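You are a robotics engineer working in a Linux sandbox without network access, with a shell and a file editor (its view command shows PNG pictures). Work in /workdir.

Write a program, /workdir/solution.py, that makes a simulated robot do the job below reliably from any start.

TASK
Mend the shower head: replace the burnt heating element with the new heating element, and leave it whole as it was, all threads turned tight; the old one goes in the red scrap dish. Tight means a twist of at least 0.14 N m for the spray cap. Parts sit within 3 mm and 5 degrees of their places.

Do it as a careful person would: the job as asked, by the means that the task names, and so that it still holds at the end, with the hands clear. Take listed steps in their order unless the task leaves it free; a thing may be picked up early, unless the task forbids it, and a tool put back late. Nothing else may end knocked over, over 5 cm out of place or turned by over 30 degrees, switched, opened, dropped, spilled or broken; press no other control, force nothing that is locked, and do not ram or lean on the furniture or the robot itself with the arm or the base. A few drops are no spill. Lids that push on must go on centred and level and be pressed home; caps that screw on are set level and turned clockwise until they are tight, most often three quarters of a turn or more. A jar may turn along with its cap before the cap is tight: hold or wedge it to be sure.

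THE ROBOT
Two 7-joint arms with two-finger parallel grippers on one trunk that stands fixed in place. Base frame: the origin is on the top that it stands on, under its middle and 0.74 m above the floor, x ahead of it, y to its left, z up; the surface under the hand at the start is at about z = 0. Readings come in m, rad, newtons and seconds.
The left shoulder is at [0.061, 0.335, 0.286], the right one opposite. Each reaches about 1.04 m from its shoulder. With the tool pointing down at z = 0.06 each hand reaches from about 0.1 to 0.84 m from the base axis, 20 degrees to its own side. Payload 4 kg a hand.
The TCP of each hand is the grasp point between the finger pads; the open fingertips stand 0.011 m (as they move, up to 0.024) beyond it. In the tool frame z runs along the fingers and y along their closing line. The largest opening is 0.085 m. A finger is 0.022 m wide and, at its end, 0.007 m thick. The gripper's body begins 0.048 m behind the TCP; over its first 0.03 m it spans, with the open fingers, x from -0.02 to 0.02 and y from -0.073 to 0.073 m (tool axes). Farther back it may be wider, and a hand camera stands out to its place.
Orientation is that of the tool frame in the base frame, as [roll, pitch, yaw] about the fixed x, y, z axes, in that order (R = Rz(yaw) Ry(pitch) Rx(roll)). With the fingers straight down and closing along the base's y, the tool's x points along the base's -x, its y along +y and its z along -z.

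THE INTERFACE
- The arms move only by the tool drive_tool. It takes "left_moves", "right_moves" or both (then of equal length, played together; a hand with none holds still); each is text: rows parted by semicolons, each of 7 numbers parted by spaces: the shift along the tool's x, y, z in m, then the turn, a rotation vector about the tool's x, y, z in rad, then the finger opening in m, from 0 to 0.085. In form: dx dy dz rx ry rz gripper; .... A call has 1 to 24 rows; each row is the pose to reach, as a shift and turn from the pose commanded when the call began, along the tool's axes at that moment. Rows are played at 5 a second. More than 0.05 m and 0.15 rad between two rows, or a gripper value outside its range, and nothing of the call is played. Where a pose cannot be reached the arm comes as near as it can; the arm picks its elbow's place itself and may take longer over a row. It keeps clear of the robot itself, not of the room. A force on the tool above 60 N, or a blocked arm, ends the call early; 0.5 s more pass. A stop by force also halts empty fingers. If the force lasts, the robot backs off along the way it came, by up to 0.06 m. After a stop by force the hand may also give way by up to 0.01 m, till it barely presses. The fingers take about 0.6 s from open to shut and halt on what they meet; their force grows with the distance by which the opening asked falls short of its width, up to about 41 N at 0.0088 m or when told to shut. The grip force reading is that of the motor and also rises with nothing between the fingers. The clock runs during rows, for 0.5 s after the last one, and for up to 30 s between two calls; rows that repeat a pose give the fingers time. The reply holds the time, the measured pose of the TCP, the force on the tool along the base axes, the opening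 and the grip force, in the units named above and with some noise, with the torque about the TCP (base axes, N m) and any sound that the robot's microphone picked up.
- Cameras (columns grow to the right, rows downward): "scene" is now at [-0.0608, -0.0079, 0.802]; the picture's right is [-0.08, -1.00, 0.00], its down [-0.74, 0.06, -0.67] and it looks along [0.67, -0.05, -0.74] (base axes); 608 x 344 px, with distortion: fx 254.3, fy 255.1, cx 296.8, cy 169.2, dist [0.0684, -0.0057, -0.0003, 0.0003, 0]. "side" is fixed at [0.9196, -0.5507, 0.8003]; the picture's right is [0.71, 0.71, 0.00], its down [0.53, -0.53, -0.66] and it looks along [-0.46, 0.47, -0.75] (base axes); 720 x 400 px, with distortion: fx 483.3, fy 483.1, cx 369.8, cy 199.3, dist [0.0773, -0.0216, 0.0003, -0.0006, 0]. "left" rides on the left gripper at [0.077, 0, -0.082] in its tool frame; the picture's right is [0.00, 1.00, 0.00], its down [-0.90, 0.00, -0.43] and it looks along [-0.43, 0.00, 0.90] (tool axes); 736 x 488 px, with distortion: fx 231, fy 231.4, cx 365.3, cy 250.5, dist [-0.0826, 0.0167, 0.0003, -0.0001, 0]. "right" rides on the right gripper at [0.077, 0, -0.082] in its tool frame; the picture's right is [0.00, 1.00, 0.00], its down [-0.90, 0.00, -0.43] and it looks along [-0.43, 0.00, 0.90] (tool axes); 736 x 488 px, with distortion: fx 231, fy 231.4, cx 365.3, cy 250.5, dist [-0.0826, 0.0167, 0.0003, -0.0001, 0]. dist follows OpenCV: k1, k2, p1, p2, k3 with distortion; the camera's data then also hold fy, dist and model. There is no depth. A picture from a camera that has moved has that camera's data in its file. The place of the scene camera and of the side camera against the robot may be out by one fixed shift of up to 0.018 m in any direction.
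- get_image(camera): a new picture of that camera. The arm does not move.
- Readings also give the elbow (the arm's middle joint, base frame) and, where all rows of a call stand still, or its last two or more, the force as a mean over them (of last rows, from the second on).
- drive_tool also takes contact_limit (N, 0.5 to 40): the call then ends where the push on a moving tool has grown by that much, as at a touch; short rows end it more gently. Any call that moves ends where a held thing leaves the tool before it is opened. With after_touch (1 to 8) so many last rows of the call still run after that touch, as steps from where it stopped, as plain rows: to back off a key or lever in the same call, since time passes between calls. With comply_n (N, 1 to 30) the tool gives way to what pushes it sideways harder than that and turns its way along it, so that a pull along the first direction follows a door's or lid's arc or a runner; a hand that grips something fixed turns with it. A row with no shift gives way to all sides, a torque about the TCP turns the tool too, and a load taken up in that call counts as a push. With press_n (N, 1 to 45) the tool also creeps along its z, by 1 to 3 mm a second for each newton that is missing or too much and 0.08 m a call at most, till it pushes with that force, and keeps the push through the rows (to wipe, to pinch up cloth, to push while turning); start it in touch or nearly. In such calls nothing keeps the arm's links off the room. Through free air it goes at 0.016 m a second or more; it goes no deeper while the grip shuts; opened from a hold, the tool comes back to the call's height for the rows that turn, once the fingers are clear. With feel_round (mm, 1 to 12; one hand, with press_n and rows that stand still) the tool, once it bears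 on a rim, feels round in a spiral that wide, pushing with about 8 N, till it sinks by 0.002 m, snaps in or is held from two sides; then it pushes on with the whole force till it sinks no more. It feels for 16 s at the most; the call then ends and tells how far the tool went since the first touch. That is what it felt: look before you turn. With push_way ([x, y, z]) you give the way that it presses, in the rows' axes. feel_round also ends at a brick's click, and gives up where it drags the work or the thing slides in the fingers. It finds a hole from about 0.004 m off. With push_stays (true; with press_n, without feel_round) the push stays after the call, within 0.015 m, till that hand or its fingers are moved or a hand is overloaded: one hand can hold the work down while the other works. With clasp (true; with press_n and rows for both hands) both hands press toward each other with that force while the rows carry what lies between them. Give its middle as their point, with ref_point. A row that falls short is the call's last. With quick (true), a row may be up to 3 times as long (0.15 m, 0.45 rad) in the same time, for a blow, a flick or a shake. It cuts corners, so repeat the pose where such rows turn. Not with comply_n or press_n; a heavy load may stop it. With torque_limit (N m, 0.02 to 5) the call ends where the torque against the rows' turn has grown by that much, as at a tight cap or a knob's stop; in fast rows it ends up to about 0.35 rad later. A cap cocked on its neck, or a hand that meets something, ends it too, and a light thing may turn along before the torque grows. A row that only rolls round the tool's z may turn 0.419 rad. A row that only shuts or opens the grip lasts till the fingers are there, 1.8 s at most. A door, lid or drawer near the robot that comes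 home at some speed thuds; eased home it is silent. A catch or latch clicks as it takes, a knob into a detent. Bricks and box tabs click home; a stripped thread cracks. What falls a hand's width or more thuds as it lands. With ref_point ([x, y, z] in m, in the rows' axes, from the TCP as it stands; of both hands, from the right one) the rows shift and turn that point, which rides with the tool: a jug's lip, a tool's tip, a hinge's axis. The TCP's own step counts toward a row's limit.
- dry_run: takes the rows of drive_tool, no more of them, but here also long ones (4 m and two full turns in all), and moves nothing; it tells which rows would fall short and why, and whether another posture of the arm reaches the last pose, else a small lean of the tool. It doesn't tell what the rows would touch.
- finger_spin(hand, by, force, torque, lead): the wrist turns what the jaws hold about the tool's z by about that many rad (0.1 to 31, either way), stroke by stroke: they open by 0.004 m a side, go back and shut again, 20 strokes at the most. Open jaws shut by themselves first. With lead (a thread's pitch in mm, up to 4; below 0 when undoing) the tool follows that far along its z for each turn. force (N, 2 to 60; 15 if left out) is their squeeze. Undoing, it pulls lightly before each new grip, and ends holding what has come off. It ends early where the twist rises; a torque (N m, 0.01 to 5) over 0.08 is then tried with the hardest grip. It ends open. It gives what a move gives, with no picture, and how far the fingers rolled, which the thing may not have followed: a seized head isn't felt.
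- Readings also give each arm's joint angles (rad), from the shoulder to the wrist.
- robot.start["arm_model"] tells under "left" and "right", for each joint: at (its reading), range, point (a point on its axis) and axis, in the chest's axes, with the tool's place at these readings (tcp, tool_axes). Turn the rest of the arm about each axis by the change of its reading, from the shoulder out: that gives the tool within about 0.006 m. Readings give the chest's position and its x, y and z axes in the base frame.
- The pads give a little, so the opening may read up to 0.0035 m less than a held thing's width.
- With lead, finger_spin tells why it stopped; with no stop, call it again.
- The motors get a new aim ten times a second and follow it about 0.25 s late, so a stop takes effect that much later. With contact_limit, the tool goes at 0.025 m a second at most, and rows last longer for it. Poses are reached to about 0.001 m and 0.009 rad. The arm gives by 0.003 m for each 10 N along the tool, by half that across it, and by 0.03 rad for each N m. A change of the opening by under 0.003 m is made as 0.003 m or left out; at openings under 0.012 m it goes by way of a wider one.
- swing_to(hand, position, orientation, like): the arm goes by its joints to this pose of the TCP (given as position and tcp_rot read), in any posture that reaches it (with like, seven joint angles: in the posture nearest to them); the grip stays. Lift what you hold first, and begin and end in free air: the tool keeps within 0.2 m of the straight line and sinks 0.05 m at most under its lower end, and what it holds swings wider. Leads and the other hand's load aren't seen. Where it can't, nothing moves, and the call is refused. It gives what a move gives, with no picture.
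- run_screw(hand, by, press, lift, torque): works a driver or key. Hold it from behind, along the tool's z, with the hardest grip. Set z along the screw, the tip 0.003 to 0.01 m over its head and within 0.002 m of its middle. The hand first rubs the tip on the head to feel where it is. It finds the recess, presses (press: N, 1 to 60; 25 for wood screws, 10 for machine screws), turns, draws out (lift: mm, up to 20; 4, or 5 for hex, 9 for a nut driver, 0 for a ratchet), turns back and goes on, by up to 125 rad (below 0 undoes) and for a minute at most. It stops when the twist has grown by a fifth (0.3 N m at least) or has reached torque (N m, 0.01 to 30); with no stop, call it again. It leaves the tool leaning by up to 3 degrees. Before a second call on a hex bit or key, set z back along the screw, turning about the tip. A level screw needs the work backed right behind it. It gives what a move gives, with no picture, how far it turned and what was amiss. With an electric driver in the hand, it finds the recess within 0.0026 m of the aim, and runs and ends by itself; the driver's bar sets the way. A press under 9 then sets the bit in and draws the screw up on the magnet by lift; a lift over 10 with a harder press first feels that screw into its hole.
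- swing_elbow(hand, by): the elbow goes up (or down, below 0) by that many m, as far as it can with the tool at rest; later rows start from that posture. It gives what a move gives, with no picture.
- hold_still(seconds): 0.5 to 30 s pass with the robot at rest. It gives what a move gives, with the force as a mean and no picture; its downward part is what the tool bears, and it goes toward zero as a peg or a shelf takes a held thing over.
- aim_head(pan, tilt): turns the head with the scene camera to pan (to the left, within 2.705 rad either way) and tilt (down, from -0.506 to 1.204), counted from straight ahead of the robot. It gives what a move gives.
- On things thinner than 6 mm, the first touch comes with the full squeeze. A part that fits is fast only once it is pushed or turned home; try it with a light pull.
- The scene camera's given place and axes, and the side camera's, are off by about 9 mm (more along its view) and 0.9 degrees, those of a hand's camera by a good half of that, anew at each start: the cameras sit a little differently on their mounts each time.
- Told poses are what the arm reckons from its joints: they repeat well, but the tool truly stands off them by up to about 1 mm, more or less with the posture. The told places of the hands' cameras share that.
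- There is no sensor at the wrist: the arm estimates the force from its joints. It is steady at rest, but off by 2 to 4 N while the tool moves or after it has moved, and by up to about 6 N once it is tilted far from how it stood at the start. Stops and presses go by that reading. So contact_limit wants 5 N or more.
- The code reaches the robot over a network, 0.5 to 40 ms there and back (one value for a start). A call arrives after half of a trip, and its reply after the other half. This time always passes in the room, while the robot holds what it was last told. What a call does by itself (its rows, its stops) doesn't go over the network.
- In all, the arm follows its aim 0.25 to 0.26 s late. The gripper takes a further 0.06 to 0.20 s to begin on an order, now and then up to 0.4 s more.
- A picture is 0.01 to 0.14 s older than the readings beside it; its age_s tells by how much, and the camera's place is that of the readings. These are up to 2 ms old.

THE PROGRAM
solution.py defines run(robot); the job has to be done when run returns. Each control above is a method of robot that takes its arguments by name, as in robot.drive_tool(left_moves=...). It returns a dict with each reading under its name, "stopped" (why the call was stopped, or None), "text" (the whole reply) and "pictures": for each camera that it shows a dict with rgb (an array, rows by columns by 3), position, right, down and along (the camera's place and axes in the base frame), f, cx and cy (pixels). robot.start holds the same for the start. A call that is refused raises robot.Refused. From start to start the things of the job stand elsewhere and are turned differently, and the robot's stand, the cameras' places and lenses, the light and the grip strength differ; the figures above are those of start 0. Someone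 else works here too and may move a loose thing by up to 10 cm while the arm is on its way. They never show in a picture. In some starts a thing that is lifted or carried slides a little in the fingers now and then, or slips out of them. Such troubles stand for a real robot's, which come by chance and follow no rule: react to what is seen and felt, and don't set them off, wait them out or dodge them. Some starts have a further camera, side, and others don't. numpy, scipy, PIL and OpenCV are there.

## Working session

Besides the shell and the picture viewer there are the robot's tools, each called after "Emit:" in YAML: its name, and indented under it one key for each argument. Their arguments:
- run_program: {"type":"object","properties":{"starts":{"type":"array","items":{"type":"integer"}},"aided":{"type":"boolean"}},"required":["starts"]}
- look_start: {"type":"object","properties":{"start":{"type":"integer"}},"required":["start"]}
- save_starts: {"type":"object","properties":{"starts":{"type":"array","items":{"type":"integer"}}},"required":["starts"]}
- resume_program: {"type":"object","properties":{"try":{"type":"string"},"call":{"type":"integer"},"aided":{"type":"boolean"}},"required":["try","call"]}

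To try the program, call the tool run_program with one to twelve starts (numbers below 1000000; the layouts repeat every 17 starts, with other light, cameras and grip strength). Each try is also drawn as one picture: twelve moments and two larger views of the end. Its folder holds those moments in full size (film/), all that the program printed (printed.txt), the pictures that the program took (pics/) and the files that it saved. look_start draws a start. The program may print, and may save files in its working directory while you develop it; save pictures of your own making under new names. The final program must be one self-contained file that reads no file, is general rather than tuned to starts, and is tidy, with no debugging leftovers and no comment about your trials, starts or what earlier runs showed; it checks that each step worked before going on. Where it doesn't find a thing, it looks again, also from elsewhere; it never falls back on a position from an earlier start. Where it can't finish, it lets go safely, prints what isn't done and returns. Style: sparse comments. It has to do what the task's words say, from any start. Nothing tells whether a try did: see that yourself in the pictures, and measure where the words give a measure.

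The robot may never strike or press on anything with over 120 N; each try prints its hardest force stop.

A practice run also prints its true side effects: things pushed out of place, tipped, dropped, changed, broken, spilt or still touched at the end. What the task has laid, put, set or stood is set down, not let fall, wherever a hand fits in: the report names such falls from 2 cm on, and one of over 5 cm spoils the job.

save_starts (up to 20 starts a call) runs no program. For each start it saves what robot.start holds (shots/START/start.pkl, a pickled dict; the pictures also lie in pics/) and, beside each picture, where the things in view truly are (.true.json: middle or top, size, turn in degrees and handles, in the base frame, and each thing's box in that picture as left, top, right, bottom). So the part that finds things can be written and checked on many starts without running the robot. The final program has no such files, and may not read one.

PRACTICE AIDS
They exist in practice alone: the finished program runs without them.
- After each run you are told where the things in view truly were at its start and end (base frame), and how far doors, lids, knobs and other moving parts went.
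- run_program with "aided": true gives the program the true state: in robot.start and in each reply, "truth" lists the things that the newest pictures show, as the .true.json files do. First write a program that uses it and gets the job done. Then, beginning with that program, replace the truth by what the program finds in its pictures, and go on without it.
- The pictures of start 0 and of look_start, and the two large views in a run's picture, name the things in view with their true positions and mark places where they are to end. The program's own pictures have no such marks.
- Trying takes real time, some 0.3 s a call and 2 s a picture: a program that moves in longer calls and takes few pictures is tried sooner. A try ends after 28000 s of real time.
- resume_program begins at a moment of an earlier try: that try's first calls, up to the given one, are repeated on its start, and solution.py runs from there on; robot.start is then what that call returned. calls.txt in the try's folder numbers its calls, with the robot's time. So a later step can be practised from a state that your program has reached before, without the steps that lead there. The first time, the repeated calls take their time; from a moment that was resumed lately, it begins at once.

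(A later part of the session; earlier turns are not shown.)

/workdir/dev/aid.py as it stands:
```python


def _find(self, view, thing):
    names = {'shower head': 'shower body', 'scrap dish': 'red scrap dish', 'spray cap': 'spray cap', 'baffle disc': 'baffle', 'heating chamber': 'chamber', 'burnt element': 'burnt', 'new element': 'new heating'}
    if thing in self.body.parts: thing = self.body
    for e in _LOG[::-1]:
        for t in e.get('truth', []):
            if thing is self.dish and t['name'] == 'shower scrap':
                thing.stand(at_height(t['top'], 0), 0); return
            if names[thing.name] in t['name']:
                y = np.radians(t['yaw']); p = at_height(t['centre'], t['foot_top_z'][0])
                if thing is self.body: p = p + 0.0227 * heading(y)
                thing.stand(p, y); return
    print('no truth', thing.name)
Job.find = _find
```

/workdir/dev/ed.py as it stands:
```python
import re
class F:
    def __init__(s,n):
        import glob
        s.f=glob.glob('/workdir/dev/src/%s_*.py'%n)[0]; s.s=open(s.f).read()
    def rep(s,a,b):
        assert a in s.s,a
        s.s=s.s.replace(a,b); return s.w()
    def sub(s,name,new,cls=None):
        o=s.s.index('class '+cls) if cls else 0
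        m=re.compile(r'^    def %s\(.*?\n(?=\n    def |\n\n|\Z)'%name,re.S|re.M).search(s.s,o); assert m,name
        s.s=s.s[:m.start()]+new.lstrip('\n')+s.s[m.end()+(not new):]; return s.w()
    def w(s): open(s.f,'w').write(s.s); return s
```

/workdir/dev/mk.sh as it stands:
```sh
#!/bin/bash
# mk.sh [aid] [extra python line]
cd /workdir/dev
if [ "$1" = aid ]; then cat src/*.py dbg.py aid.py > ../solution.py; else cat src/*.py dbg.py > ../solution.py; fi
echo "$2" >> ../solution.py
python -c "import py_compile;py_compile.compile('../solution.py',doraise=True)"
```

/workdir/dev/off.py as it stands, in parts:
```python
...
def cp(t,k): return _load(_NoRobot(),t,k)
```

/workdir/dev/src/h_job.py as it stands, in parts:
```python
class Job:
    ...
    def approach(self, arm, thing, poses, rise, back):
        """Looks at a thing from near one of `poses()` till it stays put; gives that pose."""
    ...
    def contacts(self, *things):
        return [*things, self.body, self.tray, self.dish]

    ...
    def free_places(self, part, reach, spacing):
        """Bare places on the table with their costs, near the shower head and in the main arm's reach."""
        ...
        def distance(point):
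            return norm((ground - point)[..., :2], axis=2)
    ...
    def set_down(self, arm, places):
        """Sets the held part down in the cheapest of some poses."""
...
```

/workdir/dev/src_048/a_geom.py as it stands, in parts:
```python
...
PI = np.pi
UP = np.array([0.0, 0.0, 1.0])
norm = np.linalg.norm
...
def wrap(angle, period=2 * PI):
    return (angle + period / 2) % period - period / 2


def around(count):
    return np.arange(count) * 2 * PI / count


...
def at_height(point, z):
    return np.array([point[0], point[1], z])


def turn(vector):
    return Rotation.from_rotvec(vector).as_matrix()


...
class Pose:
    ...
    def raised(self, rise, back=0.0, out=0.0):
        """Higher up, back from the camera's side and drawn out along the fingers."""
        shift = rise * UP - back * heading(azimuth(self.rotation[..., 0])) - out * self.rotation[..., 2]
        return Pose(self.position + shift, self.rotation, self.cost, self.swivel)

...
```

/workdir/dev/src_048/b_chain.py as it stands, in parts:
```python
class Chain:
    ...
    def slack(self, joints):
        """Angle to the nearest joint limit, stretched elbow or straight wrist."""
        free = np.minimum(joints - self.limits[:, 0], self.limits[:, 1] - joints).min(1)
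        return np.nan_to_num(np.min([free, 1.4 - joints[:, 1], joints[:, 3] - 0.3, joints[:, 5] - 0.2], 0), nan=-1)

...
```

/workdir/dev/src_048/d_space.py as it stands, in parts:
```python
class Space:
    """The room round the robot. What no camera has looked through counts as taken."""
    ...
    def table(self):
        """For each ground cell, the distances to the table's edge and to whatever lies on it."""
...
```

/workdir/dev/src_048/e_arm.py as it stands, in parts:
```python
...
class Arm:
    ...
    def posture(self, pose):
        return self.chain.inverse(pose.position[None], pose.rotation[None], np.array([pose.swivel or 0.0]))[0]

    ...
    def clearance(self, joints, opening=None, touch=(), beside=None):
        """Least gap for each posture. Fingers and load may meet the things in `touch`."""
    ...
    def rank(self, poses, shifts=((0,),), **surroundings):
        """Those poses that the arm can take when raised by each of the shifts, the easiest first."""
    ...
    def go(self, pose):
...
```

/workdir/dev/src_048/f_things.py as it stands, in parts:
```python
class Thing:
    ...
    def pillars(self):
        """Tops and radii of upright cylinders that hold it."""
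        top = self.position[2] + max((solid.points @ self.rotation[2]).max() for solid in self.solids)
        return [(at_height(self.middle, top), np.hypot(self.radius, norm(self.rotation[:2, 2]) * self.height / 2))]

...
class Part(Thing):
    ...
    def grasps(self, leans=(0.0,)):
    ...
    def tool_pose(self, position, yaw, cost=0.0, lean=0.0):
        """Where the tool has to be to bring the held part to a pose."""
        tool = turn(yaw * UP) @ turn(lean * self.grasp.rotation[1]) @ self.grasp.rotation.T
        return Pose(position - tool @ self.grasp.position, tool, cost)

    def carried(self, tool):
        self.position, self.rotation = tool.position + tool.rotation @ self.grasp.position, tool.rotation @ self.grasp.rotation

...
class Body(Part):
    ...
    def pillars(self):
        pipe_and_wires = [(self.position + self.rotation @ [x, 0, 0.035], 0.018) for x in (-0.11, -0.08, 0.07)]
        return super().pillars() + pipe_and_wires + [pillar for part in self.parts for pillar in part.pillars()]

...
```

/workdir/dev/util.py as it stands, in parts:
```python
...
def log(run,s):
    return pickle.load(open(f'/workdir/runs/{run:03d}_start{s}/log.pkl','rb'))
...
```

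Emit:
run_program:
  starts: [132,133,134,135,136,137,138,139,140,141,142,143]
  aided: true

```text
start 132: the program ran to its end; ended at 642 s after 435 calls; force stops 0; side effects: none; picture: runs/048_start132/film.png
truly, at the start (base frame, m): shower body middle [0.497, 0.022, 0.033], turned -4.0 degrees; new heating element middle [0.751, 0.151, 0.026], turned 65.0 degrees; spray cap middle [0.52, 0.02, 0.084], turned -4.0 degrees; shower scrap top [0.363, -0.109, 0.004], turned 33.0 degrees; shower leaflet middle [0.313, 0.304, 0.133], turned 39.0 degrees; red scrap dish middle [0.363, -0.109, 0.013], turned 33.0 degrees
truly, at the end (base frame, m): shower body middle [0.497, 0.021, 0.033], turned -4.0 degrees; new heating element middle [0.519, 0.02, 0.058], turned -4.0 degrees; spray cap middle [0.519, 0.02, 0.084], turned -9.0 degrees; burnt heating element middle [0.365, -0.11, 0.026], turned 0.0 degrees; shower scrap top [0.363, -0.11, 0.004], turned 33.0 degrees
truly, parts that move: syrup box flap turns from 0 (shut) to 150 (open) degrees: 4 at the start, 4 to 4 on the way, 4 at the end
The new element is in, the shower head is shut tight and the burnt element is in the dish.
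cpu 32

start 133: the program ran to its end; ended at 552 s after 358 calls; force stops 0; side effects: none; picture: runs/048_start133/film.png
truly, at the start (base frame, m): shower body middle [0.463, 0.042, 0.033], turned 75.0 degrees; new heating element middle [0.65, 0.172, 0.026], turned 50.0 degrees; spray cap middle [0.469, 0.063, 0.084], turned 75.0 degrees; shower scrap top [0.389, -0.146, 0.004], turned 41.0 degrees; shower leaflet middle [0.3, 0.291, 0.133], turned 40.0 degrees; red scrap dish middle [0.389, -0.146, 0.013], turned 41.0 degrees; small green tray middle [0.65, 0.172, 0.006], turned 50.0 degrees
truly, at the end (base frame, m): shower body middle [0.464, 0.041, 0.033], turned 74.0 degrees; new heating element middle [0.47, 0.063, 0.058], turned 74.0 degrees; spray cap middle [0.47, 0.063, 0.084], turned 73.0 degrees; burnt heating element middle [0.39, -0.146, 0.026], turned 45.0 degrees; shower scrap top [0.389, -0.146, 0.004], turned 41.0 degrees
truly, parts that move: syrup box flap turns from 0 (shut) to 150 (open) degrees: 4 at the start, 4 to 4 on the way, 4 at the end
  T@252 mount/take/close_on
Trouble: the grip missed the baffle disc.
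The new element is in, the shower head is shut tight and the burnt element is in the dish.
cpu 25

start 134: the program ran to its end; ended at 696 s after 437 calls; force stops 0; side effects: none; picture: runs/048_start134/film.png
truly, at the start (base frame, m): shower body middle [0.25, 0.281, 0.033], turned 103.0 degrees; new heating element middle [0.328, 0.535, 0.026], turned 69.0 degrees; spray cap middle [0.245, 0.303, 0.084], turned 103.0 degrees; shower scrap top [0.212, 0.086, 0.004], turned 83.0 degrees; red scrap dish middle [0.212, 0.086, 0.013], turned 83.0 degrees; small green tray middle [0.328, 0.535, 0.006], turned 69.0 degrees
truly, at the end (base frame, m): shower body middle [0.251, 0.281, 0.033], turned 103.0 degrees; new heating element middle [0.246, 0.303, 0.058], turned 103.0 degrees; spray cap middle [0.246, 0.303, 0.084], turned 102.0 degrees; burnt heating element middle [0.213, 0.088, 0.026], turned 112.0 degrees; shower scrap top [0.212, 0.086, 0.004], turned 83.0 degrees
The new element is in, the shower head is shut tight and the burnt element is in the dish.
cpu 28

start 135: the program ran to its end; ended at 668 s after 397 calls; force stops 0; side effects: none; picture: runs/048_start135/film.png
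truly, at the start (base frame, m): shower body middle [0.426, -0.212, 0.033], turned 49.0 degrees; new heating element middle [0.662, -0.285, 0.026], turned -3.0 degrees; spray cap middle [0.441, -0.195, 0.084], turned 49.0 degrees; shower scrap top [0.22, -0.218, 0.004], turned -1.0 degrees; shower leaflet middle [0.468, 0.157, 0.133], turned 4.0 degrees; small green tray middle [0.662, -0.285, 0.006], turned -3.0 degrees
truly, at the end (base frame, m): shower body middle [0.427, -0.213, 0.033], turned 50.0 degrees; new heating element middle [0.442, -0.196, 0.058], turned 49.0 degrees; spray cap middle [0.442, -0.196, 0.084], turned 47.0 degrees; burnt heating element middle [0.222, -0.217, 0.026], turned -158.0 degrees; shower scrap top [0.22, -0.218, 0.004], turned -1.0 degrees
truly, parts that move: kitchen light switch slides from 0 (shut) to 4 (open) mm: -0 at the start, -0 to -0 on the way, -0 at the end
REFUSED swing_to swing_to was refused (it found no way there; nothing moved)
The new element is in, the shower head is shut tight and the burnt element is in the dish.
cpu 54

start 136: the program ran to its end; ended at 646 s after 411 calls; force stops 0; side effects: none; picture: runs/048_start136/film.png
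truly, at the start (base frame, m): shower body middle [0.615, -0.154, 0.033], turned 38.0 degrees; new heating element middle [0.841, -0.154, 0.026], turned 24.0 degrees; spray cap middle [0.633, -0.14, 0.084], turned 38.0 degrees; shower scrap top [0.431, -0.183, 0.004], turned 6.0 degrees; red scrap dish middle [0.431, -0.183, 0.013], turned 6.0 degrees; shower leaflet middle [0.665, 0.151, 0.133], turned -11.0 degrees
truly, at the end (base frame, m): shower body middle [0.615, -0.154, 0.033], turned 38.0 degrees; new heating element middle [0.633, -0.14, 0.058], turned 38.0 degrees; spray cap middle [0.633, -0.14, 0.084], turned 33.0 degrees; burnt heating element middle [0.429, -0.186, 0.026], turned 45.0 degrees; shower scrap top [0.431, -0.183, 0.004], turned 6.0 degrees
truly, parts that move: kitchen light switch slides from 0 (shut) to 4 (open) mm: -0 at the start, -0 to -0 on the way, -0 at the end
The new element is in, the shower head is shut tight and the burnt element is in the dish.
cpu 38

start 137: the program ran to its end; ended at 629 s after 353 calls; force stops 0; side effects: none; picture: runs/048_start137/film.png
truly, at the start (base frame, m): shower body middle [0.237, 0.089, 0.033], turned 75.0 degrees; new heating element middle [0.234, 0.324, 0.026], turned 68.0 degrees; spray cap middle [0.243, 0.111, 0.084], turned 75.0 degrees; shower scrap top [0.169, -0.114, 0.004], turned 90.0 degrees; red scrap dish middle [0.169, -0.114, 0.013], turned 90.0 degrees; small green tray middle [0.234, 0.324, 0.006], turned 68.0 degrees
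truly, at the end (base frame, m): shower body middle [0.235, 0.097, 0.033], turned 75.0 degrees; new heating element middle [0.241, 0.119, 0.058], turned -105.0 degrees; spray cap middle [0.241, 0.119, 0.084], turned 72.0 degrees; burnt heating element middle [0.169, -0.112, 0.026], turned 90.0 degrees; shower scrap top [0.169, -0.114, 0.004], turned 90.0 degrees
The new element is in, the shower head is shut tight and the burnt element is in the dish.
cpu 61

start 138: the program ran to its end; ended at 765 s after 468 calls; force stops 0; side effects: none; picture: runs/048_start138/film.png
truly, at the start (base frame, m): shower body middle [0.577, -0.024, 0.033], turned 31.0 degrees; new heating element middle [0.673, 0.204, 0.026], turned 10.0 degrees; spray cap middle [0.596, -0.012, 0.084], turned 31.0 degrees; shower scrap top [0.363, -0.089, 0.004], turned 55.0 degrees; shower leaflet middle [0.308, 0.275, 0.133], turned 32.0 degrees; red scrap dish middle [0.363, -0.089, 0.013], turned 55.0 degrees; small green tray middle [0.673, 0.204, 0.006], turned 10.0 degrees
truly, at the end (base frame, m): shower body middle [0.577, -0.025, 0.033], turned 32.0 degrees; new heating element middle [0.597, -0.013, 0.058], turned 32.0 degrees; spray cap middle [0.597, -0.013, 0.084], turned 25.0 degrees; burnt heating element middle [0.362, -0.088, 0.026], turned 0.0 degrees; shower scrap top [0.363, -0.089, 0.004], turned 55.0 degrees
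truly, parts that move: syrup box flap turns from 0 (shut) to 150 (open) degrees: 4 at the start, 4 to 4 on the way, 4 at the end
The new element is in, the shower head is shut tight and the burnt element is in the dish.
cpu 62

start 139: the program ran to its end; ended at 821 s after 425 calls; force stops 0; side effects: none; picture: runs/048_start139/film.png
truly, at the start (base frame, m): shower body middle [0.534, -0.041, 0.033], turned 24.0 degrees; new heating element middle [0.663, 0.177, 0.026], turned 49.0 degrees; spray cap middle [0.555, -0.032, 0.084], turned 24.0 degrees; shower scrap top [0.375, -0.134, 0.004], turned 45.0 degrees; shower leaflet middle [0.319, 0.283, 0.133], turned 39.0 degrees; red scrap dish middle [0.375, -0.134, 0.013], turned 45.0 degrees; small green tray middle [0.663, 0.177, 0.006], turned 49.0 degrees
truly, at the end (base frame, m): shower body middle [0.533, -0.04, 0.033], turned 24.0 degrees; new heating element middle [0.554, -0.03, 0.058], turned 24.0 degrees; spray cap middle [0.554, -0.03, 0.084], turned 26.0 degrees; burnt heating element middle [0.377, -0.133, 0.026], turned 22.0 degrees; shower scrap top [0.375, -0.134, 0.004], turned 45.0 degrees; guava middle [-0.019, 0.811, 0.395], turned -45.0 degrees
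truly, parts that move: syrup box flap turns from 0 (shut) to 150 (open) degrees: 4 at the start, 4 to 4 on the way, 4 at the end
The new element is in, the shower head is shut tight and the burnt element is in the dish.
cpu 122

start 140: the program ran to its end; ended at 439 s after 182 calls; force stops 0; side effects: none; picture: runs/048_start140/film.png
truly, at the start (base frame, m): shower body middle [0.611, -0.252, 0.033], turned -39.0 degrees; new heating element middle [0.872, -0.235, 0.026], turned 29.0 degrees; spray cap middle [0.629, -0.266, 0.084], turned -39.0 degrees; shower scrap top [0.428, -0.21, 0.004], turned 8.0 degrees; red scrap dish middle [0.428, -0.21, 0.013], turned 8.0 degrees; shower leaflet middle [0.672, 0.142, 0.133], turned -8.0 degrees
truly, at the end (base frame, m): shower body middle [0.551, -0.248, 0.033], turned -79.0 degrees; new heating element middle [0.682, -0.218, 0.008], turned -43.0 degrees; spray cap middle [0.555, -0.27, 0.084], turned -79.0 degrees; shower scrap top [0.428, -0.21, 0.004], turned 8.0 degrees
   > 84 go/swing/order stopped (right hand): the held thing left the tool; the commanded pose is now the measured one
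  T@84 park/set_down/go/swing/order
Trouble: the new element slipped out.
  locate 97 new element [ 0.7484 -0.2482  0.0101] [-0.4041 -0.9145 -0.021 ] 0.34
  locate 111 new element [ 0.697  -0.2023  0.0093] [-0.674  -0.7387 -0.0067] 0.33
  T@111 recover/take/approach/choose
Trouble: the right hand has no room to get there.
  locate 124 new element [ 0.6969 -0.2033  0.0097] [-0.6825 -0.7308 -0.012 ] 0.42
  T@125 recover/take/approach/choose
Trouble: the right hand has no room to get there.
  locate 138 new element [ 0.6971 -0.2032  0.0091] [-0.6871 -0.7263 -0.0202] 0.42
  T@139 recover/take/approach/choose
Trouble: the right hand has no room to get there.
  locate 152 new element [ 0.6964 -0.2026  0.0083] [-0.6767 -0.7362  0.0058] 0.36
  T@153 recover/take/approach/choose
Trouble: the right hand has no room to get there.
  locate 166 new element [ 0.6973 -0.2031  0.0091] [-0.6801 -0.7331 -0.0043] 0.41
  T@167 recover/take/approach/choose
Trouble: the right hand has no room to get there.
  locate 180 new element [ 0.6971 -0.2034  0.0094] [-0.6962 -0.7162 -0.0484] 0.37
  T@181 let_go/recover/take/approach/choose
Stopped because the right hand has no room to get there. Not done: fetch the new element; take out the spray cap; take out the baffle disc; take out the heating chamber; take out the burnt element; put in the new element; put in the heating chamber; put in the baffle disc; put in the spray cap; put the shower head back; clear the hands
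cpu 90

start 141: the program ran to its end; ended at 592 s after 380 calls; force stops 0; side effects: none; picture: runs/048_start141/film.png
truly, at the start (base frame, m): shower body middle [0.539, -0.006, 0.033], turned 37.0 degrees; new heating element middle [0.694, 0.209, 0.026], turned 47.0 degrees; spray cap middle [0.557, 0.008, 0.084], turned 37.0 degrees; shower scrap top [0.354, -0.084, 0.004], turned 54.0 degrees; shower leaflet middle [0.328, 0.284, 0.133], turned 46.0 degrees; red scrap dish middle [0.354, -0.084, 0.013], turned 54.0 degrees; small green tray middle [0.694, 0.209, 0.006], turned 47.0 degrees
truly, at the end (base frame, m): shower body middle [0.54, -0.006, 0.033], turned 36.0 degrees; new heating element middle [0.558, 0.008, 0.058], turned 36.0 degrees; spray cap middle [0.558, 0.008, 0.084], turned 35.0 degrees; burnt heating element middle [0.357, -0.082, 0.026], turned 22.0 degrees; shower scrap top [0.354, -0.084, 0.004], turned 54.0 degrees; guava middle [0.061, 0.859, 0.395], turned -45.0 degrees
truly, parts that move: syrup box flap turns from 0 (shut) to 150 (open) degrees: 4 at the start, 4 to 4 on the way, 4 at the end
The new element is in, the shower head is shut tight and the burnt element is in the dish.
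cpu 30

start 142: the program ran to its end; ended at 660 s after 416 calls; force stops 0; side effects: none; picture: runs/048_start142/film.png
truly, at the start (base frame, m): shower body middle [0.639, -0.153, 0.033], turned -9.0 degrees; new heating element middle [0.88, -0.184, 0.026], turned 11.0 degrees; spray cap middle [0.661, -0.156, 0.084], turned -9.0 degrees; shower scrap top [0.446, -0.186, 0.004], turned -6.0 degrees; red scrap dish middle [0.446, -0.186, 0.013], turned -6.0 degrees; shower leaflet middle [0.682, 0.169, 0.133], turned 8.0 degrees
truly, at the end (base frame, m): shower body middle [0.639, -0.153, 0.033], turned -9.0 degrees; new heating element middle [0.661, -0.157, 0.058], turned -9.0 degrees; spray cap middle [0.661, -0.157, 0.084], turned -6.0 degrees; burnt heating element middle [0.448, -0.187, 0.026], turned 0.0 degrees; shower scrap top [0.446, -0.186, 0.004], turned -6.0 degrees
truly, parts that move: kitchen light switch slides from 0 (shut) to 4 (open) mm: -0 at the start, -0 to -0 on the way, -0 at the end
   > 311 unload/bear_down/order stopped in row 4 (right hand): the held thing left the tool; the commanded pose is now the measured one
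The new element is in, the shower head is shut tight and the burnt element is in the dish.
cpu 71

start 143: the program ran to its end; ended at 625 s after 404 calls; force stops 0; side effects: none; picture: runs/048_start143/film.png
truly, at the start (base frame, m): shower body middle [0.325, 0.27, 0.033], turned 123.0 degrees; new heating element middle [0.203, 0.498, 0.026], turned 64.0 degrees; spray cap middle [0.312, 0.289, 0.084], turned 123.0 degrees; shower scrap top [0.207, 0.074, 0.004], turned 93.0 degrees; small green tray middle [0.203, 0.498, 0.006], turned 64.0 degrees; red scrap dish middle [0.207, 0.074, 0.013], turned 93.0 degrees
truly, at the end (base frame, m): shower body middle [0.325, 0.271, 0.033], turned 123.0 degrees; new heating element middle [0.312, 0.29, 0.058], turned 123.0 degrees; spray cap middle [0.312, 0.29, 0.084], turned 124.0 degrees; burnt heating element middle [0.207, 0.076, 0.026], turned 112.0 degrees; shower scrap top [0.207, 0.074, 0.004], turned 93.0 degrees
  T@65 fetch/take/approach/choose
Trouble: the right hand has no room to get there.
The new element is in, the shower head is shut tight and the burnt element is in the dish.
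cpu 27
```

```bash
cd /workdir/dev && python events.py 48; cat > t37.py <<'E'
from off import *
J=cp('048_start140',4);A=J.main;C=J.new
S,L=log(48,140);J.rig.reading.update(L[124])
N=[n for n in pickle.load(open('/workdir/runs/048_start140/notes.pkl','rb')) if n[1]=='locate']
C.position,C.rotation=N[2][3],N[2][4];C.askew=True
for k in range(76,100):
    e=L[k-1];print(k,e['who'][-3:],np.round(e['right_position'],3),[(t['centre'],t.get('tilt')) for t in e['truth'] if t['name'][:3]=='new']) if k<88 or k>96 else 0
g=C.grasps(np.arange(-4,5)*PI/8);g=[p for p in g if p.rotation[2,2]<-.3]
for p in g:
    j=np.array([A.posture(p.raised(*sh)) for sh in ((0,0),(.04,.03))]);print(p.position,p.rotation[:,2],round(p.cost,1),A.chain.slack(j).round(2),A.clearance(j,touch=J.contacts(C)).round(3))
sp=J.space
c=((C.position-sp.ORIGIN)/sp.CELL).round().astype(int)
print(((sp.taken*(sp.grid[...,2]+.01)).max(2)*100).round().astype(int)[c[0]-8:c[0]+9:2,c[1]-8:c[1]+9:2])
E
python t37.py
```

```text
048_start132 314 mount/move MOVED D[ 49 -52   0   2]
048_start133 245 mount/move MOVED D[-21 -46   0  -1]; 246 mount/move MOVED D[-16 -35   0   1]
048_start139 301 mount/move H[ 0  0 -5]
048_start140 84 fetch/swing OUT; 96 recov/swing MOVED N[-57  49   0 -19]
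76 ['settle', 'move', 'order'] [ 0.866 -0.239  0.055] [([0.872, -0.235, 0.026], 0)]
77 ['settle', 'move', 'order'] [ 0.866 -0.239  0.055] [([0.872, -0.235, 0.026], 0)]
78 ['settle', 'move', 'order'] [ 0.866 -0.24   0.056] [([0.872, -0.235, 0.026], 0)]
79 ['settle', 'move', 'order'] [ 0.866 -0.239  0.055] [([0.872, -0.235, 0.026], 0)]
80 ['close_on', 'grip', 'order'] [ 0.866 -0.239  0.055] [([0.872, -0.235, 0.026], 1)]
81 ['take', 'move', 'order'] [ 0.866 -0.24   0.091] [([0.872, -0.235, 0.061], 1)]
82 ['take', 'look', 'look'] [ 0.866 -0.24   0.091] [([0.872, -0.235, 0.061], 1)]
83 ['go', 'swing', 'order'] [ 0.808 -0.231  0.102] [([0.811, -0.226, 0.072], 4)]
84 ['go', 'swing', 'order'] [ 0.759 -0.226  0.09 ] [([0.739, -0.267, 0.008], 90)]
85 ['withdraw', 'grip', 'order'] [ 0.759 -0.226  0.091] [([0.739, -0.267, 0.008], 90)]
86 ['withdraw', 'move', 'order'] [ 0.759 -0.226  0.111] [([0.739, -0.267, 0.008], 90)]
87 ['withdraw', 'move', 'order'] [ 0.752 -0.246  0.156] [([0.739, -0.267, 0.008], 90)]
97 ['inspect', 'look', 'look'] [ 0.698 -0.348  0.07 ] [([0.682, -0.218, 0.008], 90)]
98 ['take', 'grip', 'order'] [ 0.698 -0.349  0.07 ] [([0.682, -0.218, 0.008], 90)]
99 ['go', 'swing', 'order'] [ 0.67  -0.358  0.055] [([0.682, -0.218, 0.008], 90)]
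[ 0.6705 -0.2302  0.0252] [ 0.049  -0.0294 -0.9984] 5.8 [0.42 0.52] [ 0.015 -0.002]
[ 0.6664 -0.2347  0.0273] [ 0.3065  0.2525 -0.9178] 5.0 [0.21 0.26] [-0.021 -0.016]
[ 0.663  -0.2386  0.0256] [ 0.5172  0.496  -0.6975] 4.2 [0.32 0.4 ] [-0.044 -0.031]
[ 0.6609 -0.2413  0.0202] [ 0.6493  0.6639 -0.371 ] 3.4 [-0.06 -0.02] [-0.048 -0.056]
[ 0.6609 -0.2413  0.0202] [ 0.6493  0.6639 -0.371 ] 3.4 [0.23 0.32] [-0.048 -0.066]
[ 0.663  -0.2386  0.0256] [ 0.5172  0.496  -0.6975] 4.2 [0.43 0.38] [-0.046 -0.063]
[ 0.6664 -0.2347  0.0273] [ 0.3065  0.2525 -0.9178] 5.0 [0.21 0.31] [-0.053 -0.013]
[ 0.6705 -0.2302  0.0252] [ 0.049  -0.0294 -0.9984] 5.8 [0.42 0.42] [-0.015  0.025]
[[0 0 0 0 0 0 0 0 0]
 [0 0 0 0 0 0 0 0 0]
 [0 0 0 0 0 0 0 0 0]
 [0 0 0 0 0 0 0 0 0]
 [0 0 0 0 0 0 0 0 0]
 [0 0 0 0 0 0 0 0 0]
 [0 0 0 0 0 0 0 0 0]
 [0 0 0 0 0 0 0 0 0]
 [0 0 0 0 0 0 0 0 0]]
```

```bash
cd /workdir/dev && python - <<'E'
from ed import F
h=F('h')
h.rep("def approach(self, arm, thing, poses, rise, back):","def approach(self, arm, thing, poses, *shift):")
h.rep('''[(0, 0), (rise, back)], touch=self.contacts(thing))
            arm.go(plan.raised(rise, back))''','''[(0,), shift], touch=self.contacts(thing))
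            arm.go(plan.raised(*shift))''')
h.rep("lambda: part.grasps(leans), 0.04, 0.03)","lambda: part.grasps(leans), *part.standoff)")
h.rep("[(0, 0), (0.04, 0.03)]","[(0,), new.standoff]")
h.rep("np.arange(-4, 5) * PI / 8","np.arange(-10, 11) * PI / 16")
f=F('f')
f.rep('''    def grasps(self, leans=(0.0,)):''','''    standoff = property(lambda self: (0.015, 0, 0.05) if self.askew else (0.04, 0.03))

    def grasps(self, leans=(0.0,)):''')
E
cat > t38.py <<'E'
from off import *
import collections,sys
rng=np.random.default_rng(1);cnt=collections.Counter()
for s in (132,134,135,136,137,138,142,143):
  for name,k in (('new',9),('chamber',10)):
    J=cp(f'048_start{s}',k);A=J.main;C=getattr(J,name);p0=C.position.copy();edge,_=J.space.table();out=''
    for n in range(12):
        while 1:
            m=p0+rng.uniform(0,1)*(J.body.position-p0)+rng.normal(0,.07,3)*[1,1,0]
            if all(norm((m-t)[:2])>r+.022 for T in J.space.things if T is not C for t,r in T.pillars()) and edge[tuple(((m-Space.ORIGIN)/Space.CELL).round().astype(int)[:2])]>0: break
        C.rotation=Rotation.from_euler('ZYZ',(rng.uniform(0,7),PI/2,PI/2)).as_matrix();C.askew=True
        C.position=at_height(m,.008 if name=='new' else .022)-C.rotation[:,2]*C.height/2
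        r=A.rank(C.grasps(np.arange(-10,11)*PI/16),[(0,),C.standoff],opening=C.opening,touch=J.contacts(C))
        if not r: res='X'
        else:
            g=r[0];C.grasp=Pose((C.position-g.position)@g.rotation,g.rotation.T@C.rotation)
            pl=[C.tool_pose(place,a,c) for (place,c),a in product(J.free_places(C,(.28,.67),.04),around(6))]
            ok=A.rank(pl,[(0,),(.045,.03)],opening=C.width,touch=[C])
            res=str(int(round(np.arccos(-C.grasp.rotation[2,2])/PI*16))) if ok else 'L'
        cnt[res]+=1;out+=res
    print(s,name,out)
print(cnt)
E
time python t38.py
```

```text
132 new 7775LL6L7LLL
132 chamber 64L6646LL5LL
134 new 4LLLX4LX433L
134 chamber 546724456L45
135 new 3645L3L5LX5X
135 chamber LL5L6X524L5L
136 new X7LLXLX6XXLL
136 chamber 4X25L475LL4L
137 new LL3X7XXL6X67
137 chamber 7LX2L54LXLX2
138 new X3XX57L65L5L
138 chamber 454L55L54323
142 new LXX5LXXXX57L
142 chamber 7XX42LX55XL2
143 new 3L6264LLX552
143 chamber 42L2443L43L4
Counter({'L': 57, 'X': 32, '5': 27, '4': 25, '6': 15, '7': 13, '2': 12, '3': 11})
real	0m28.115s
user	0m27.916s
sys	0m0.344s
```

```bash
cd /workdir/dev && python - <<'E'
from ed import F
h=F('h')
h.sub('park','''
    def parking(self, part, haste):
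        """Ways to stand a held part on a free place or, failing that, to lay it with room at its top end."""
        for (place, cost), angle in product(self.free_places(part, (0.28, 0.67), 0.04), around(6)):
            yield place, part.yaw + angle, cost + haste * norm((place - part.position)[:2]) + 0.1 * abs(wrap(angle))
            for side in (-1, 1) if part.grasp.rotation[2, 2] > -0.6 else ():
                beyond = place + 0.05 * UP + 0.09 * side * turn(angle * UP) @ np.cross(part.grasp.rotation[1], UP)
                cramp = abs(norm((beyond - self.main.chain.shoulder)[:2]) - 0.5) - 5 * min(*self.space.distance(beyond[None], [part]), 0.07)
                yield place + part.radius * UP, angle, cost + 10 + 6 * cramp, side * PI / 2

    def park(self, arm, haste=0.0):
        self.set_down(arm, list(self.parking(arm.held, haste)))
''')
E
cat > t38.py <<'E'
from off import *
import collections,sys
rng=np.random.default_rng(1);cnt=collections.Counter()
for s in (132,134,135,136,137,138,142,143):
  for name,k in (('new',9),('chamber',10)):
    J=cp(f'048_start{s}',k);A=J.main;C=getattr(J,name);p0=C.position.copy();edge,_=J.space.table();out=''
    for n in range(12):
        while 1:
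            m=p0+rng.uniform(0,1)*(J.body.position-p0)+rng.normal(0,.07,3)*[1,1,0]
            if all(norm((m-t)[:2])>r+.022 for T in J.space.things if T is not C for t,r in T.pillars()) and edge[tuple(((m-Space.ORIGIN)/Space.CELL).round().astype(int)[:2])]>0: break
        C.rotation=Rotation.from_euler('ZYZ',(rng.uniform(0,7),PI/2,PI/2)).as_matrix();C.askew=True
        C.position=at_height(m,.008 if name=='new' else .022)-C.rotation[:,2]*C.height/2;res=''
        for _ in range(3):
            r=A.rank(C.grasps(np.arange(-10,11)*PI/16),[(0,),C.standoff],opening=C.opening,touch=J.contacts(C))
            if not r: res+='X';break
            g=r[0];C.grasp=Pose((C.position-g.position)@g.rotation,g.rotation.T@C.rotation)
            ok=A.rank([C.tool_pose(*p) for p in J.parking(C,20)],[(0,),(.045,.03)],opening=C.width,touch=[C])
            if not ok: res+='N';break
            C.carried(ok[0])
            if C.rotation[2,2]>.9: res+='U';break
            res+='L'
        cnt[res]+=1;out+=res+' '
    print(s,name,out)
print(cnt)
E
time python t38.py
```

```text
132 new LU U U U LU LU U LU LU LU LU LU 
132 chamber U U LLU U U U U LU LLU U LU LU 
134 new U LLU LLU LLL X U LLU X U U U LLL 
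134 chamber U U U U U U U U U LLL U U 
135 new U U U U LU U LU U LU X U X 
135 chamber LU LU U LU U X U U U LU U LU 
136 new X U LU LU X LU X U X X LU LU 
136 chamber U X U U LU U U U LU LU U LU 
137 new LU LU U X U X X LU U X U U 
137 chamber U LU X U LU U U LU X LU X U 
138 new X U X X U U LU U U LU U LU 
138 chamber U U U LU U U LU U U U U U 
142 new LU X X U LU X X X X U U LU 
142 chamber U X X U U LU X U U X LU U 
143 new U LU U U U U LU LU X U U U 
143 chamber U U LU U U U U LU U U LLU U 
Counter({'U': 101, 'LU': 50, 'X': 32, 'LLU': 6, 'LLL': 3})
real	1m31.306s
user	1m30.545s
sys	0m0.559s
```

```bash
cd /workdir/dev && ./mk.sh x ""
```

```text
(no output)
```

Emit:
run_program:
  starts: [140,144,145,146,147,148,149,150,151,152,153,154]
  aided: true

```text
start 140: the program ran to its end; ended at 683 s after 437 calls; force stops 0; side effects: none; picture: runs/049_start140/film.png
truly, at the start (base frame, m): shower body middle [0.611, -0.252, 0.033], turned -39.0 degrees; new heating element middle [0.872, -0.235, 0.026], turned 29.0 degrees; spray cap middle [0.629, -0.266, 0.084], turned -39.0 degrees; shower scrap top [0.428, -0.21, 0.004], turned 8.0 degrees; red scrap dish middle [0.428, -0.21, 0.013], turned 8.0 degrees; shower leaflet middle [0.672, 0.142, 0.133], turned -8.0 degrees
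truly, at the end (base frame, m): shower body middle [0.611, -0.252, 0.033], turned -38.0 degrees; new heating element middle [0.629, -0.266, 0.058], turned -38.0 degrees; spray cap middle [0.629, -0.266, 0.084], turned -36.0 degrees; burnt heating element middle [0.428, -0.211, 0.026], turned -45.0 degrees; shower scrap top [0.428, -0.21, 0.004], turned 8.0 degrees
The new element is in, the shower head is shut tight and the burnt element is in the dish.
cpu 36

start 144: the program ran to its end; ended at 664 s after 430 calls; force stops 0; side effects: none; picture: runs/049_start144/film.png
truly, at the start (base frame, m): shower body middle [0.616, -0.266, 0.033], turned -40.0 degrees; new heating element middle [0.829, -0.216, 0.026], turned 9.0 degrees; spray cap middle [0.634, -0.281, 0.084], turned -40.0 degrees; shower scrap top [0.426, -0.194, 0.004], turned 4.0 degrees; red scrap dish middle [0.426, -0.194, 0.013], turned 4.0 degrees; shower leaflet middle [0.654, 0.193, 0.133], turned 18.0 degrees
truly, at the end (base frame, m): shower body middle [0.618, -0.267, 0.033], turned -40.0 degrees; new heating element middle [0.635, -0.281, 0.058], turned -40.0 degrees; spray cap middle [0.635, -0.281, 0.084], turned -42.0 degrees; burnt heating element middle [0.429, -0.192, 0.026], turned 45.0 degrees; shower scrap top [0.427, -0.194, 0.004], turned 4.0 degrees
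   > 320 unload/bear_down/order stopped in row 4 (right hand): the held thing left the tool; the commanded pose is now the measured one
The new element is in, the shower head is shut tight and the burnt element is in the dish.
cpu 39

start 145: the program ran to its end; ended at 700 s after 440 calls; force stops 0; side effects: none; picture: runs/049_start145/film.png
truly, at the start (base frame, m): shower body middle [0.663, -0.21, 0.033], turned 1.0 degrees; new heating element middle [0.879, -0.189, 0.026], turned -7.0 degrees; spray cap middle [0.685, -0.21, 0.084], turned 1.0 degrees; shower scrap top [0.427, -0.2, 0.004], turned 3.0 degrees; shower leaflet middle [0.661, 0.126, 0.133], turned -10.0 degrees; red scrap dish middle [0.427, -0.2, 0.013], turned 3.0 degrees
truly, at the end (base frame, m): shower body middle [0.663, -0.211, 0.033], turned 0.0 degrees; new heating element middle [0.686, -0.211, 0.058], turned 0.0 degrees; spray cap middle [0.686, -0.211, 0.084], turned -2.0 degrees; burnt heating element middle [0.428, -0.197, 0.026], turned 67.0 degrees; shower scrap top [0.427, -0.2, 0.004], turned 3.0 degrees
The new element is in, the shower head is shut tight and the burnt element is in the dish.
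cpu 53

start 146: the program ran to its end; ended at 615 s after 334 calls; force stops 0; side effects: none; picture: runs/049_start146/film.png
truly, at the start (base frame, m): shower body middle [0.318, -0.266, 0.033], turned -31.0 degrees; new heating element middle [0.558, -0.183, 0.026], turned -34.0 degrees; spray cap middle [0.338, -0.278, 0.084], turned -31.0 degrees; shower scrap top [0.124, -0.164, 0.004], turned 18.0 degrees; shower leaflet middle [0.356, 0.159, 0.133], turned 16.0 degrees; small green tray middle [0.558, -0.183, 0.006], turned -34.0 degrees
truly, at the end (base frame, m): shower body middle [0.321, -0.265, 0.033], turned -35.0 degrees; new heating element middle [0.34, -0.278, 0.058], turned -36.0 degrees; spray cap middle [0.34, -0.278, 0.084], turned -39.0 degrees; burnt heating element middle [0.124, -0.165, 0.026], turned -113.0 degrees; shower scrap top [0.124, -0.164, 0.004], turned 18.0 degrees; guava middle [0.511, 0.736, 0.395], turned -90.0 degrees
The new element is in, the shower head is shut tight and the burnt element is in the dish.
cpu 50

start 147: the program ran to its end; ended at 672 s after 429 calls; force stops 0; side effects: none; picture: runs/049_start147/film.png
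truly, at the start (base frame, m): shower body middle [0.636, -0.151, 0.033], turned -29.0 degrees; new heating element middle [0.855, -0.295, 0.026], turned 15.0 degrees; spray cap middle [0.656, -0.162, 0.084], turned -29.0 degrees; shower scrap top [0.442, -0.223, 0.004], turned -21.0 degrees; shower leaflet middle [0.669, 0.138, 0.133], turned -17.0 degrees; red scrap dish middle [0.442, -0.223, 0.013], turned -21.0 degrees
truly, at the end (base frame, m): shower body middle [0.636, -0.152, 0.033], turned -29.0 degrees; new heating element middle [0.656, -0.163, 0.058], turned -29.0 degrees; spray cap middle [0.656, -0.163, 0.084], turned -27.0 degrees; burnt heating element middle [0.443, -0.224, 0.026], turned -22.0 degrees; shower scrap top [0.442, -0.223, 0.004], turned -21.0 degrees
The new element is in, the shower head is shut tight and the burnt element is in the dish.
cpu 57

start 148: the program ran to its end; ended at 716 s after 442 calls; force stops 0; side effects: none; picture: runs/049_start148/film.png
truly, at the start (base frame, m): shower body middle [0.616, -0.154, 0.033], turned 5.0 degrees; new heating element middle [0.816, -0.163, 0.026], turned -4.0 degrees; spray cap middle [0.639, -0.153, 0.084], turned 5.0 degrees; shower scrap top [0.422, -0.22, 0.004], turned -1.0 degrees; shower leaflet middle [0.695, 0.164, 0.133], turned -2.0 degrees; red scrap dish middle [0.422, -0.22, 0.013], turned -1.0 degrees
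truly, at the end (base frame, m): shower body middle [0.587, -0.155, 0.033], turned 5.0 degrees; new heating element middle [0.61, -0.153, 0.058], turned 5.0 degrees; spray cap middle [0.61, -0.153, 0.084], turned 2.0 degrees; burnt heating element middle [0.401, -0.247, 0.026], turned 44.0 degrees; shower scrap top [0.4, -0.248, 0.004], turned -11.0 degrees
The new element is in, the shower head is shut tight and the burnt element is in the dish.
cpu 65

start 149: the program ran to its end; ended at 613 s after 399 calls; force stops 0; side effects: none; picture: runs/049_start149/film.png
truly, at the start (base frame, m): shower body middle [0.497, 0.022, 0.033], turned -4.0 degrees; new heating element middle [0.751, 0.151, 0.026], turned 65.0 degrees; spray cap middle [0.52, 0.02, 0.084], turned -4.0 degrees; shower scrap top [0.363, -0.109, 0.004], turned 33.0 degrees; shower leaflet middle [0.313, 0.304, 0.133], turned 39.0 degrees; red scrap dish middle [0.363, -0.109, 0.013], turned 33.0 degrees
truly, at the end (base frame, m): shower body middle [0.498, 0.022, 0.033], turned -4.0 degrees; new heating element middle [0.52, 0.021, 0.058], turned -4.0 degrees; spray cap middle [0.52, 0.021, 0.084], turned -9.0 degrees; burnt heating element middle [0.363, -0.11, 0.026], turned 0.0 degrees; shower scrap top [0.363, -0.109, 0.004], turned 33.0 degrees
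truly, parts that move: syrup box flap turns from 0 (shut) to 150 (open) degrees: 4 at the start, 4 to 4 on the way, 4 at the end
The new element is in, the shower head is shut tight and the burnt element is in the dish.
cpu 27

start 150: the program ran to its end; ended at 572 s after 368 calls; force stops 0; side effects: none; picture: runs/049_start150/film.png
truly, at the start (base frame, m): shower body middle [0.463, 0.042, 0.033], turned 75.0 degrees; new heating element middle [0.65, 0.172, 0.026], turned 50.0 degrees; spray cap middle [0.469, 0.063, 0.084], turned 75.0 degrees; shower scrap top [0.389, -0.146, 0.004], turned 41.0 degrees; shower leaflet middle [0.3, 0.291, 0.133], turned 40.0 degrees; red scrap dish middle [0.389, -0.146, 0.013], turned 41.0 degrees; small green tray middle [0.65, 0.172, 0.006], turned 50.0 degrees
truly, at the end (base frame, m): shower body middle [0.467, 0.039, 0.033], turned 70.0 degrees; new heating element middle [0.475, 0.06, 0.058], turned 70.0 degrees; spray cap middle [0.475, 0.06, 0.084], turned 67.0 degrees; burnt heating element middle [0.391, -0.145, 0.026], turned 67.0 degrees; shower scrap top [0.389, -0.146, 0.004], turned 41.0 degrees
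truly, parts that move: syrup box flap turns from 0 (shut) to 150 (open) degrees: 4 at the start, 4 to 4 on the way, 4 at the end
The new element is in, the shower head is shut tight and the burnt element is in the dish.
cpu 24

start 151: the program ran to its end; ended at 666 s after 419 calls; force stops 0; side effects: none; picture: runs/049_start151/film.png
truly, at the start (base frame, m): shower body middle [0.25, 0.281, 0.033], turned 103.0 degrees; new heating element middle [0.328, 0.535, 0.026], turned 69.0 degrees; spray cap middle [0.245, 0.303, 0.084], turned 103.0 degrees; shower scrap top [0.212, 0.086, 0.004], turned 83.0 degrees; small green tray middle [0.328, 0.535, 0.006], turned 69.0 degrees; red scrap dish middle [0.212, 0.086, 0.013], turned 83.0 degrees
truly, at the end (base frame, m): shower body middle [0.251, 0.281, 0.033], turned 103.0 degrees; new heating element middle [0.246, 0.304, 0.058], turned -77.0 degrees; spray cap middle [0.246, 0.304, 0.084], turned 104.0 degrees; burnt heating element middle [0.211, 0.087, 0.026], turned 135.0 degrees; shower scrap top [0.213, 0.086, 0.004], turned 83.0 degrees
   > 323 unload/bear_down/order stopped in row 3 (right hand): the held thing left the tool; the commanded pose is now the measured one
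The new element is in, the shower head is shut tight and the burnt element is in the dish.
cpu 27

start 152: the program ran to its end; ended at 601 s after 346 calls; force stops 0; side effects: none; picture: runs/049_start152/film.png
truly, at the start (base frame, m): shower body middle [0.426, -0.212, 0.033], turned 49.0 degrees; new heating element middle [0.662, -0.285, 0.026], turned -3.0 degrees; spray cap middle [0.441, -0.195, 0.084], turned 49.0 degrees; shower scrap top [0.22, -0.218, 0.004], turned -1.0 degrees; shower leaflet middle [0.468, 0.157, 0.133], turned 4.0 degrees; red scrap dish middle [0.22, -0.218, 0.013], turned -1.0 degrees
truly, at the end (base frame, m): shower body middle [0.419, -0.211, 0.033], turned 45.0 degrees; new heating element middle [0.435, -0.195, 0.058], turned 45.0 degrees; spray cap middle [0.435, -0.195, 0.084], turned 45.0 degrees; burnt heating element middle [0.22, -0.219, 0.026], turned 67.0 degrees; shower scrap top [0.22, -0.218, 0.004], turned -1.0 degrees
   > 267 unload/bear_down/order stopped in row 4 (right hand): the held thing left the tool; the commanded pose is now the measured one
The new element is in, the shower head is shut tight and the burnt element is in the dish.
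cpu 49

start 153: the program ran to its end; ended at 636 s after 409 calls; force stops 0; side effects: none; picture: runs/049_start153/film.png
truly, at the start (base frame, m): shower body middle [0.615, -0.154, 0.033], turned 38.0 degrees; new heating element middle [0.841, -0.154, 0.026], turned 24.0 degrees; spray cap middle [0.633, -0.14, 0.084], turned 38.0 degrees; shower scrap top [0.431, -0.183, 0.004], turned 6.0 degrees; shower leaflet middle [0.665, 0.151, 0.133], turned -11.0 degrees; red scrap dish middle [0.431, -0.183, 0.013], turned 6.0 degrees
truly, at the end (base frame, m): shower body middle [0.616, -0.154, 0.033], turned 38.0 degrees; new heating element middle [0.634, -0.14, 0.058], turned 38.0 degrees; spray cap middle [0.634, -0.14, 0.084], turned 33.0 degrees; burnt heating element middle [0.429, -0.185, 0.026], turned 45.0 degrees; shower scrap top [0.431, -0.183, 0.004], turned 6.0 degrees
The new element is in, the shower head is shut tight and the burnt element is in the dish.
cpu 32

start 154: the program ran to its end; ended at 667 s after 386 calls; force stops 0; side effects: none; picture: runs/049_start154/film.png
truly, at the start (base frame, m): shower body middle [0.237, 0.089, 0.033], turned 75.0 degrees; new heating element middle [0.234, 0.324, 0.026], turned 68.0 degrees; spray cap middle [0.243, 0.111, 0.084], turned 75.0 degrees; shower scrap top [0.169, -0.114, 0.004], turned 90.0 degrees; red scrap dish middle [0.169, -0.114, 0.013], turned 90.0 degrees; small green tray middle [0.234, 0.324, 0.006], turned 68.0 degrees
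truly, at the end (base frame, m): shower body middle [0.235, 0.092, 0.033], turned 70.0 degrees; new heating element middle [0.243, 0.114, 0.058], turned -110.0 degrees; spray cap middle [0.243, 0.114, 0.084], turned 122.0 degrees; burnt heating element middle [0.169, -0.112, 0.026], turned 68.0 degrees; shower scrap top [0.169, -0.114, 0.004], turned 90.0 degrees
   > 299 go/swing/order stopped (right hand): the held thing left the tool; the commanded pose is now the measured one
  T@299 insert/approach/go/swing/order
Trouble: the spray cap slipped out.
  locate 313 spray cap [ 0.0987  0.1151 -0.0005] [-0.0024 -0.0047  1.    ] 2.0
The new element is in, the shower head is shut tight and the burnt element is in the dish.
cpu 55
```

```bash
cd /workdir/dev && python events.py 49; python - <<'E'
from util import *
S,L=log(49,148);prev={}
for k,e in enumerate(L,1):
    for t in e['truth']:
        n=t['name']
        if n in('red scrap dish','shower body'):
            c=np.r_[t['centre'][:2],t['yaw']/1000]
            if n not in prev or np.abs(c-prev[n]).max()>(.002 if 'dish' in n else .012): print(k,n,'/'.join(e['who'][:4]),c*1000);prev[n]=c
for r,s in ((48,137),(49,151),(49,154)):
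    print([int(np.degrees(n[4])) for n in pickle.load(open(f'/workdir/runs/0{r}_start{s}/notes.pkl','rb')) if n[1]=='sight' and n[2]=='new element'])
E
```

```text
049_start144 274 mount/swing MOVED H[-21  64   0   0]
049_start148 194 remov/swing MOVED B[-12 -74   0 -39]; 194 remov/swing MOVED N[-40 -30   0 -38]; 194 remov/swing MOVED R[-20 -25   0  -8]; 245 mount/move MOVED D[-32 -83   0  -2]
049_start150 85 remov/move C[-1  0  4]
049_start151 277 mount/swing MOVED H[-51  78   0  -1]
049_start154 241 mount/swing H[ 1 -1 -4]; 299 mount/swing OUT
1 shower body raise_hands/rise/move/order [ 616. -154.    5.]
1 red scrap dish raise_hands/rise/move/order [ 422. -220.   -1.]
57 shower body bring_near/set_down/go/swing [472. -91.   5.]
110 shower body remove/unscrew/screw/twist [473. -94.  22.]
194 shower body remove/pull/hold_down/go [ 460. -154.  -17.]
194 red scrap dish remove/pull/hold_down/go [ 402. -245.   -9.]
293 red scrap dish mount/insert/touch_down/move [ 401. -247.  -10.]
412 shower body mount/tighten/screw/twist [ 471. -149.  -32.]
435 shower body put_back/set_down/go/swing [ 587. -156.    4.]
[-111, -114]
[-109, -112, -111]
[-111, -113]
```

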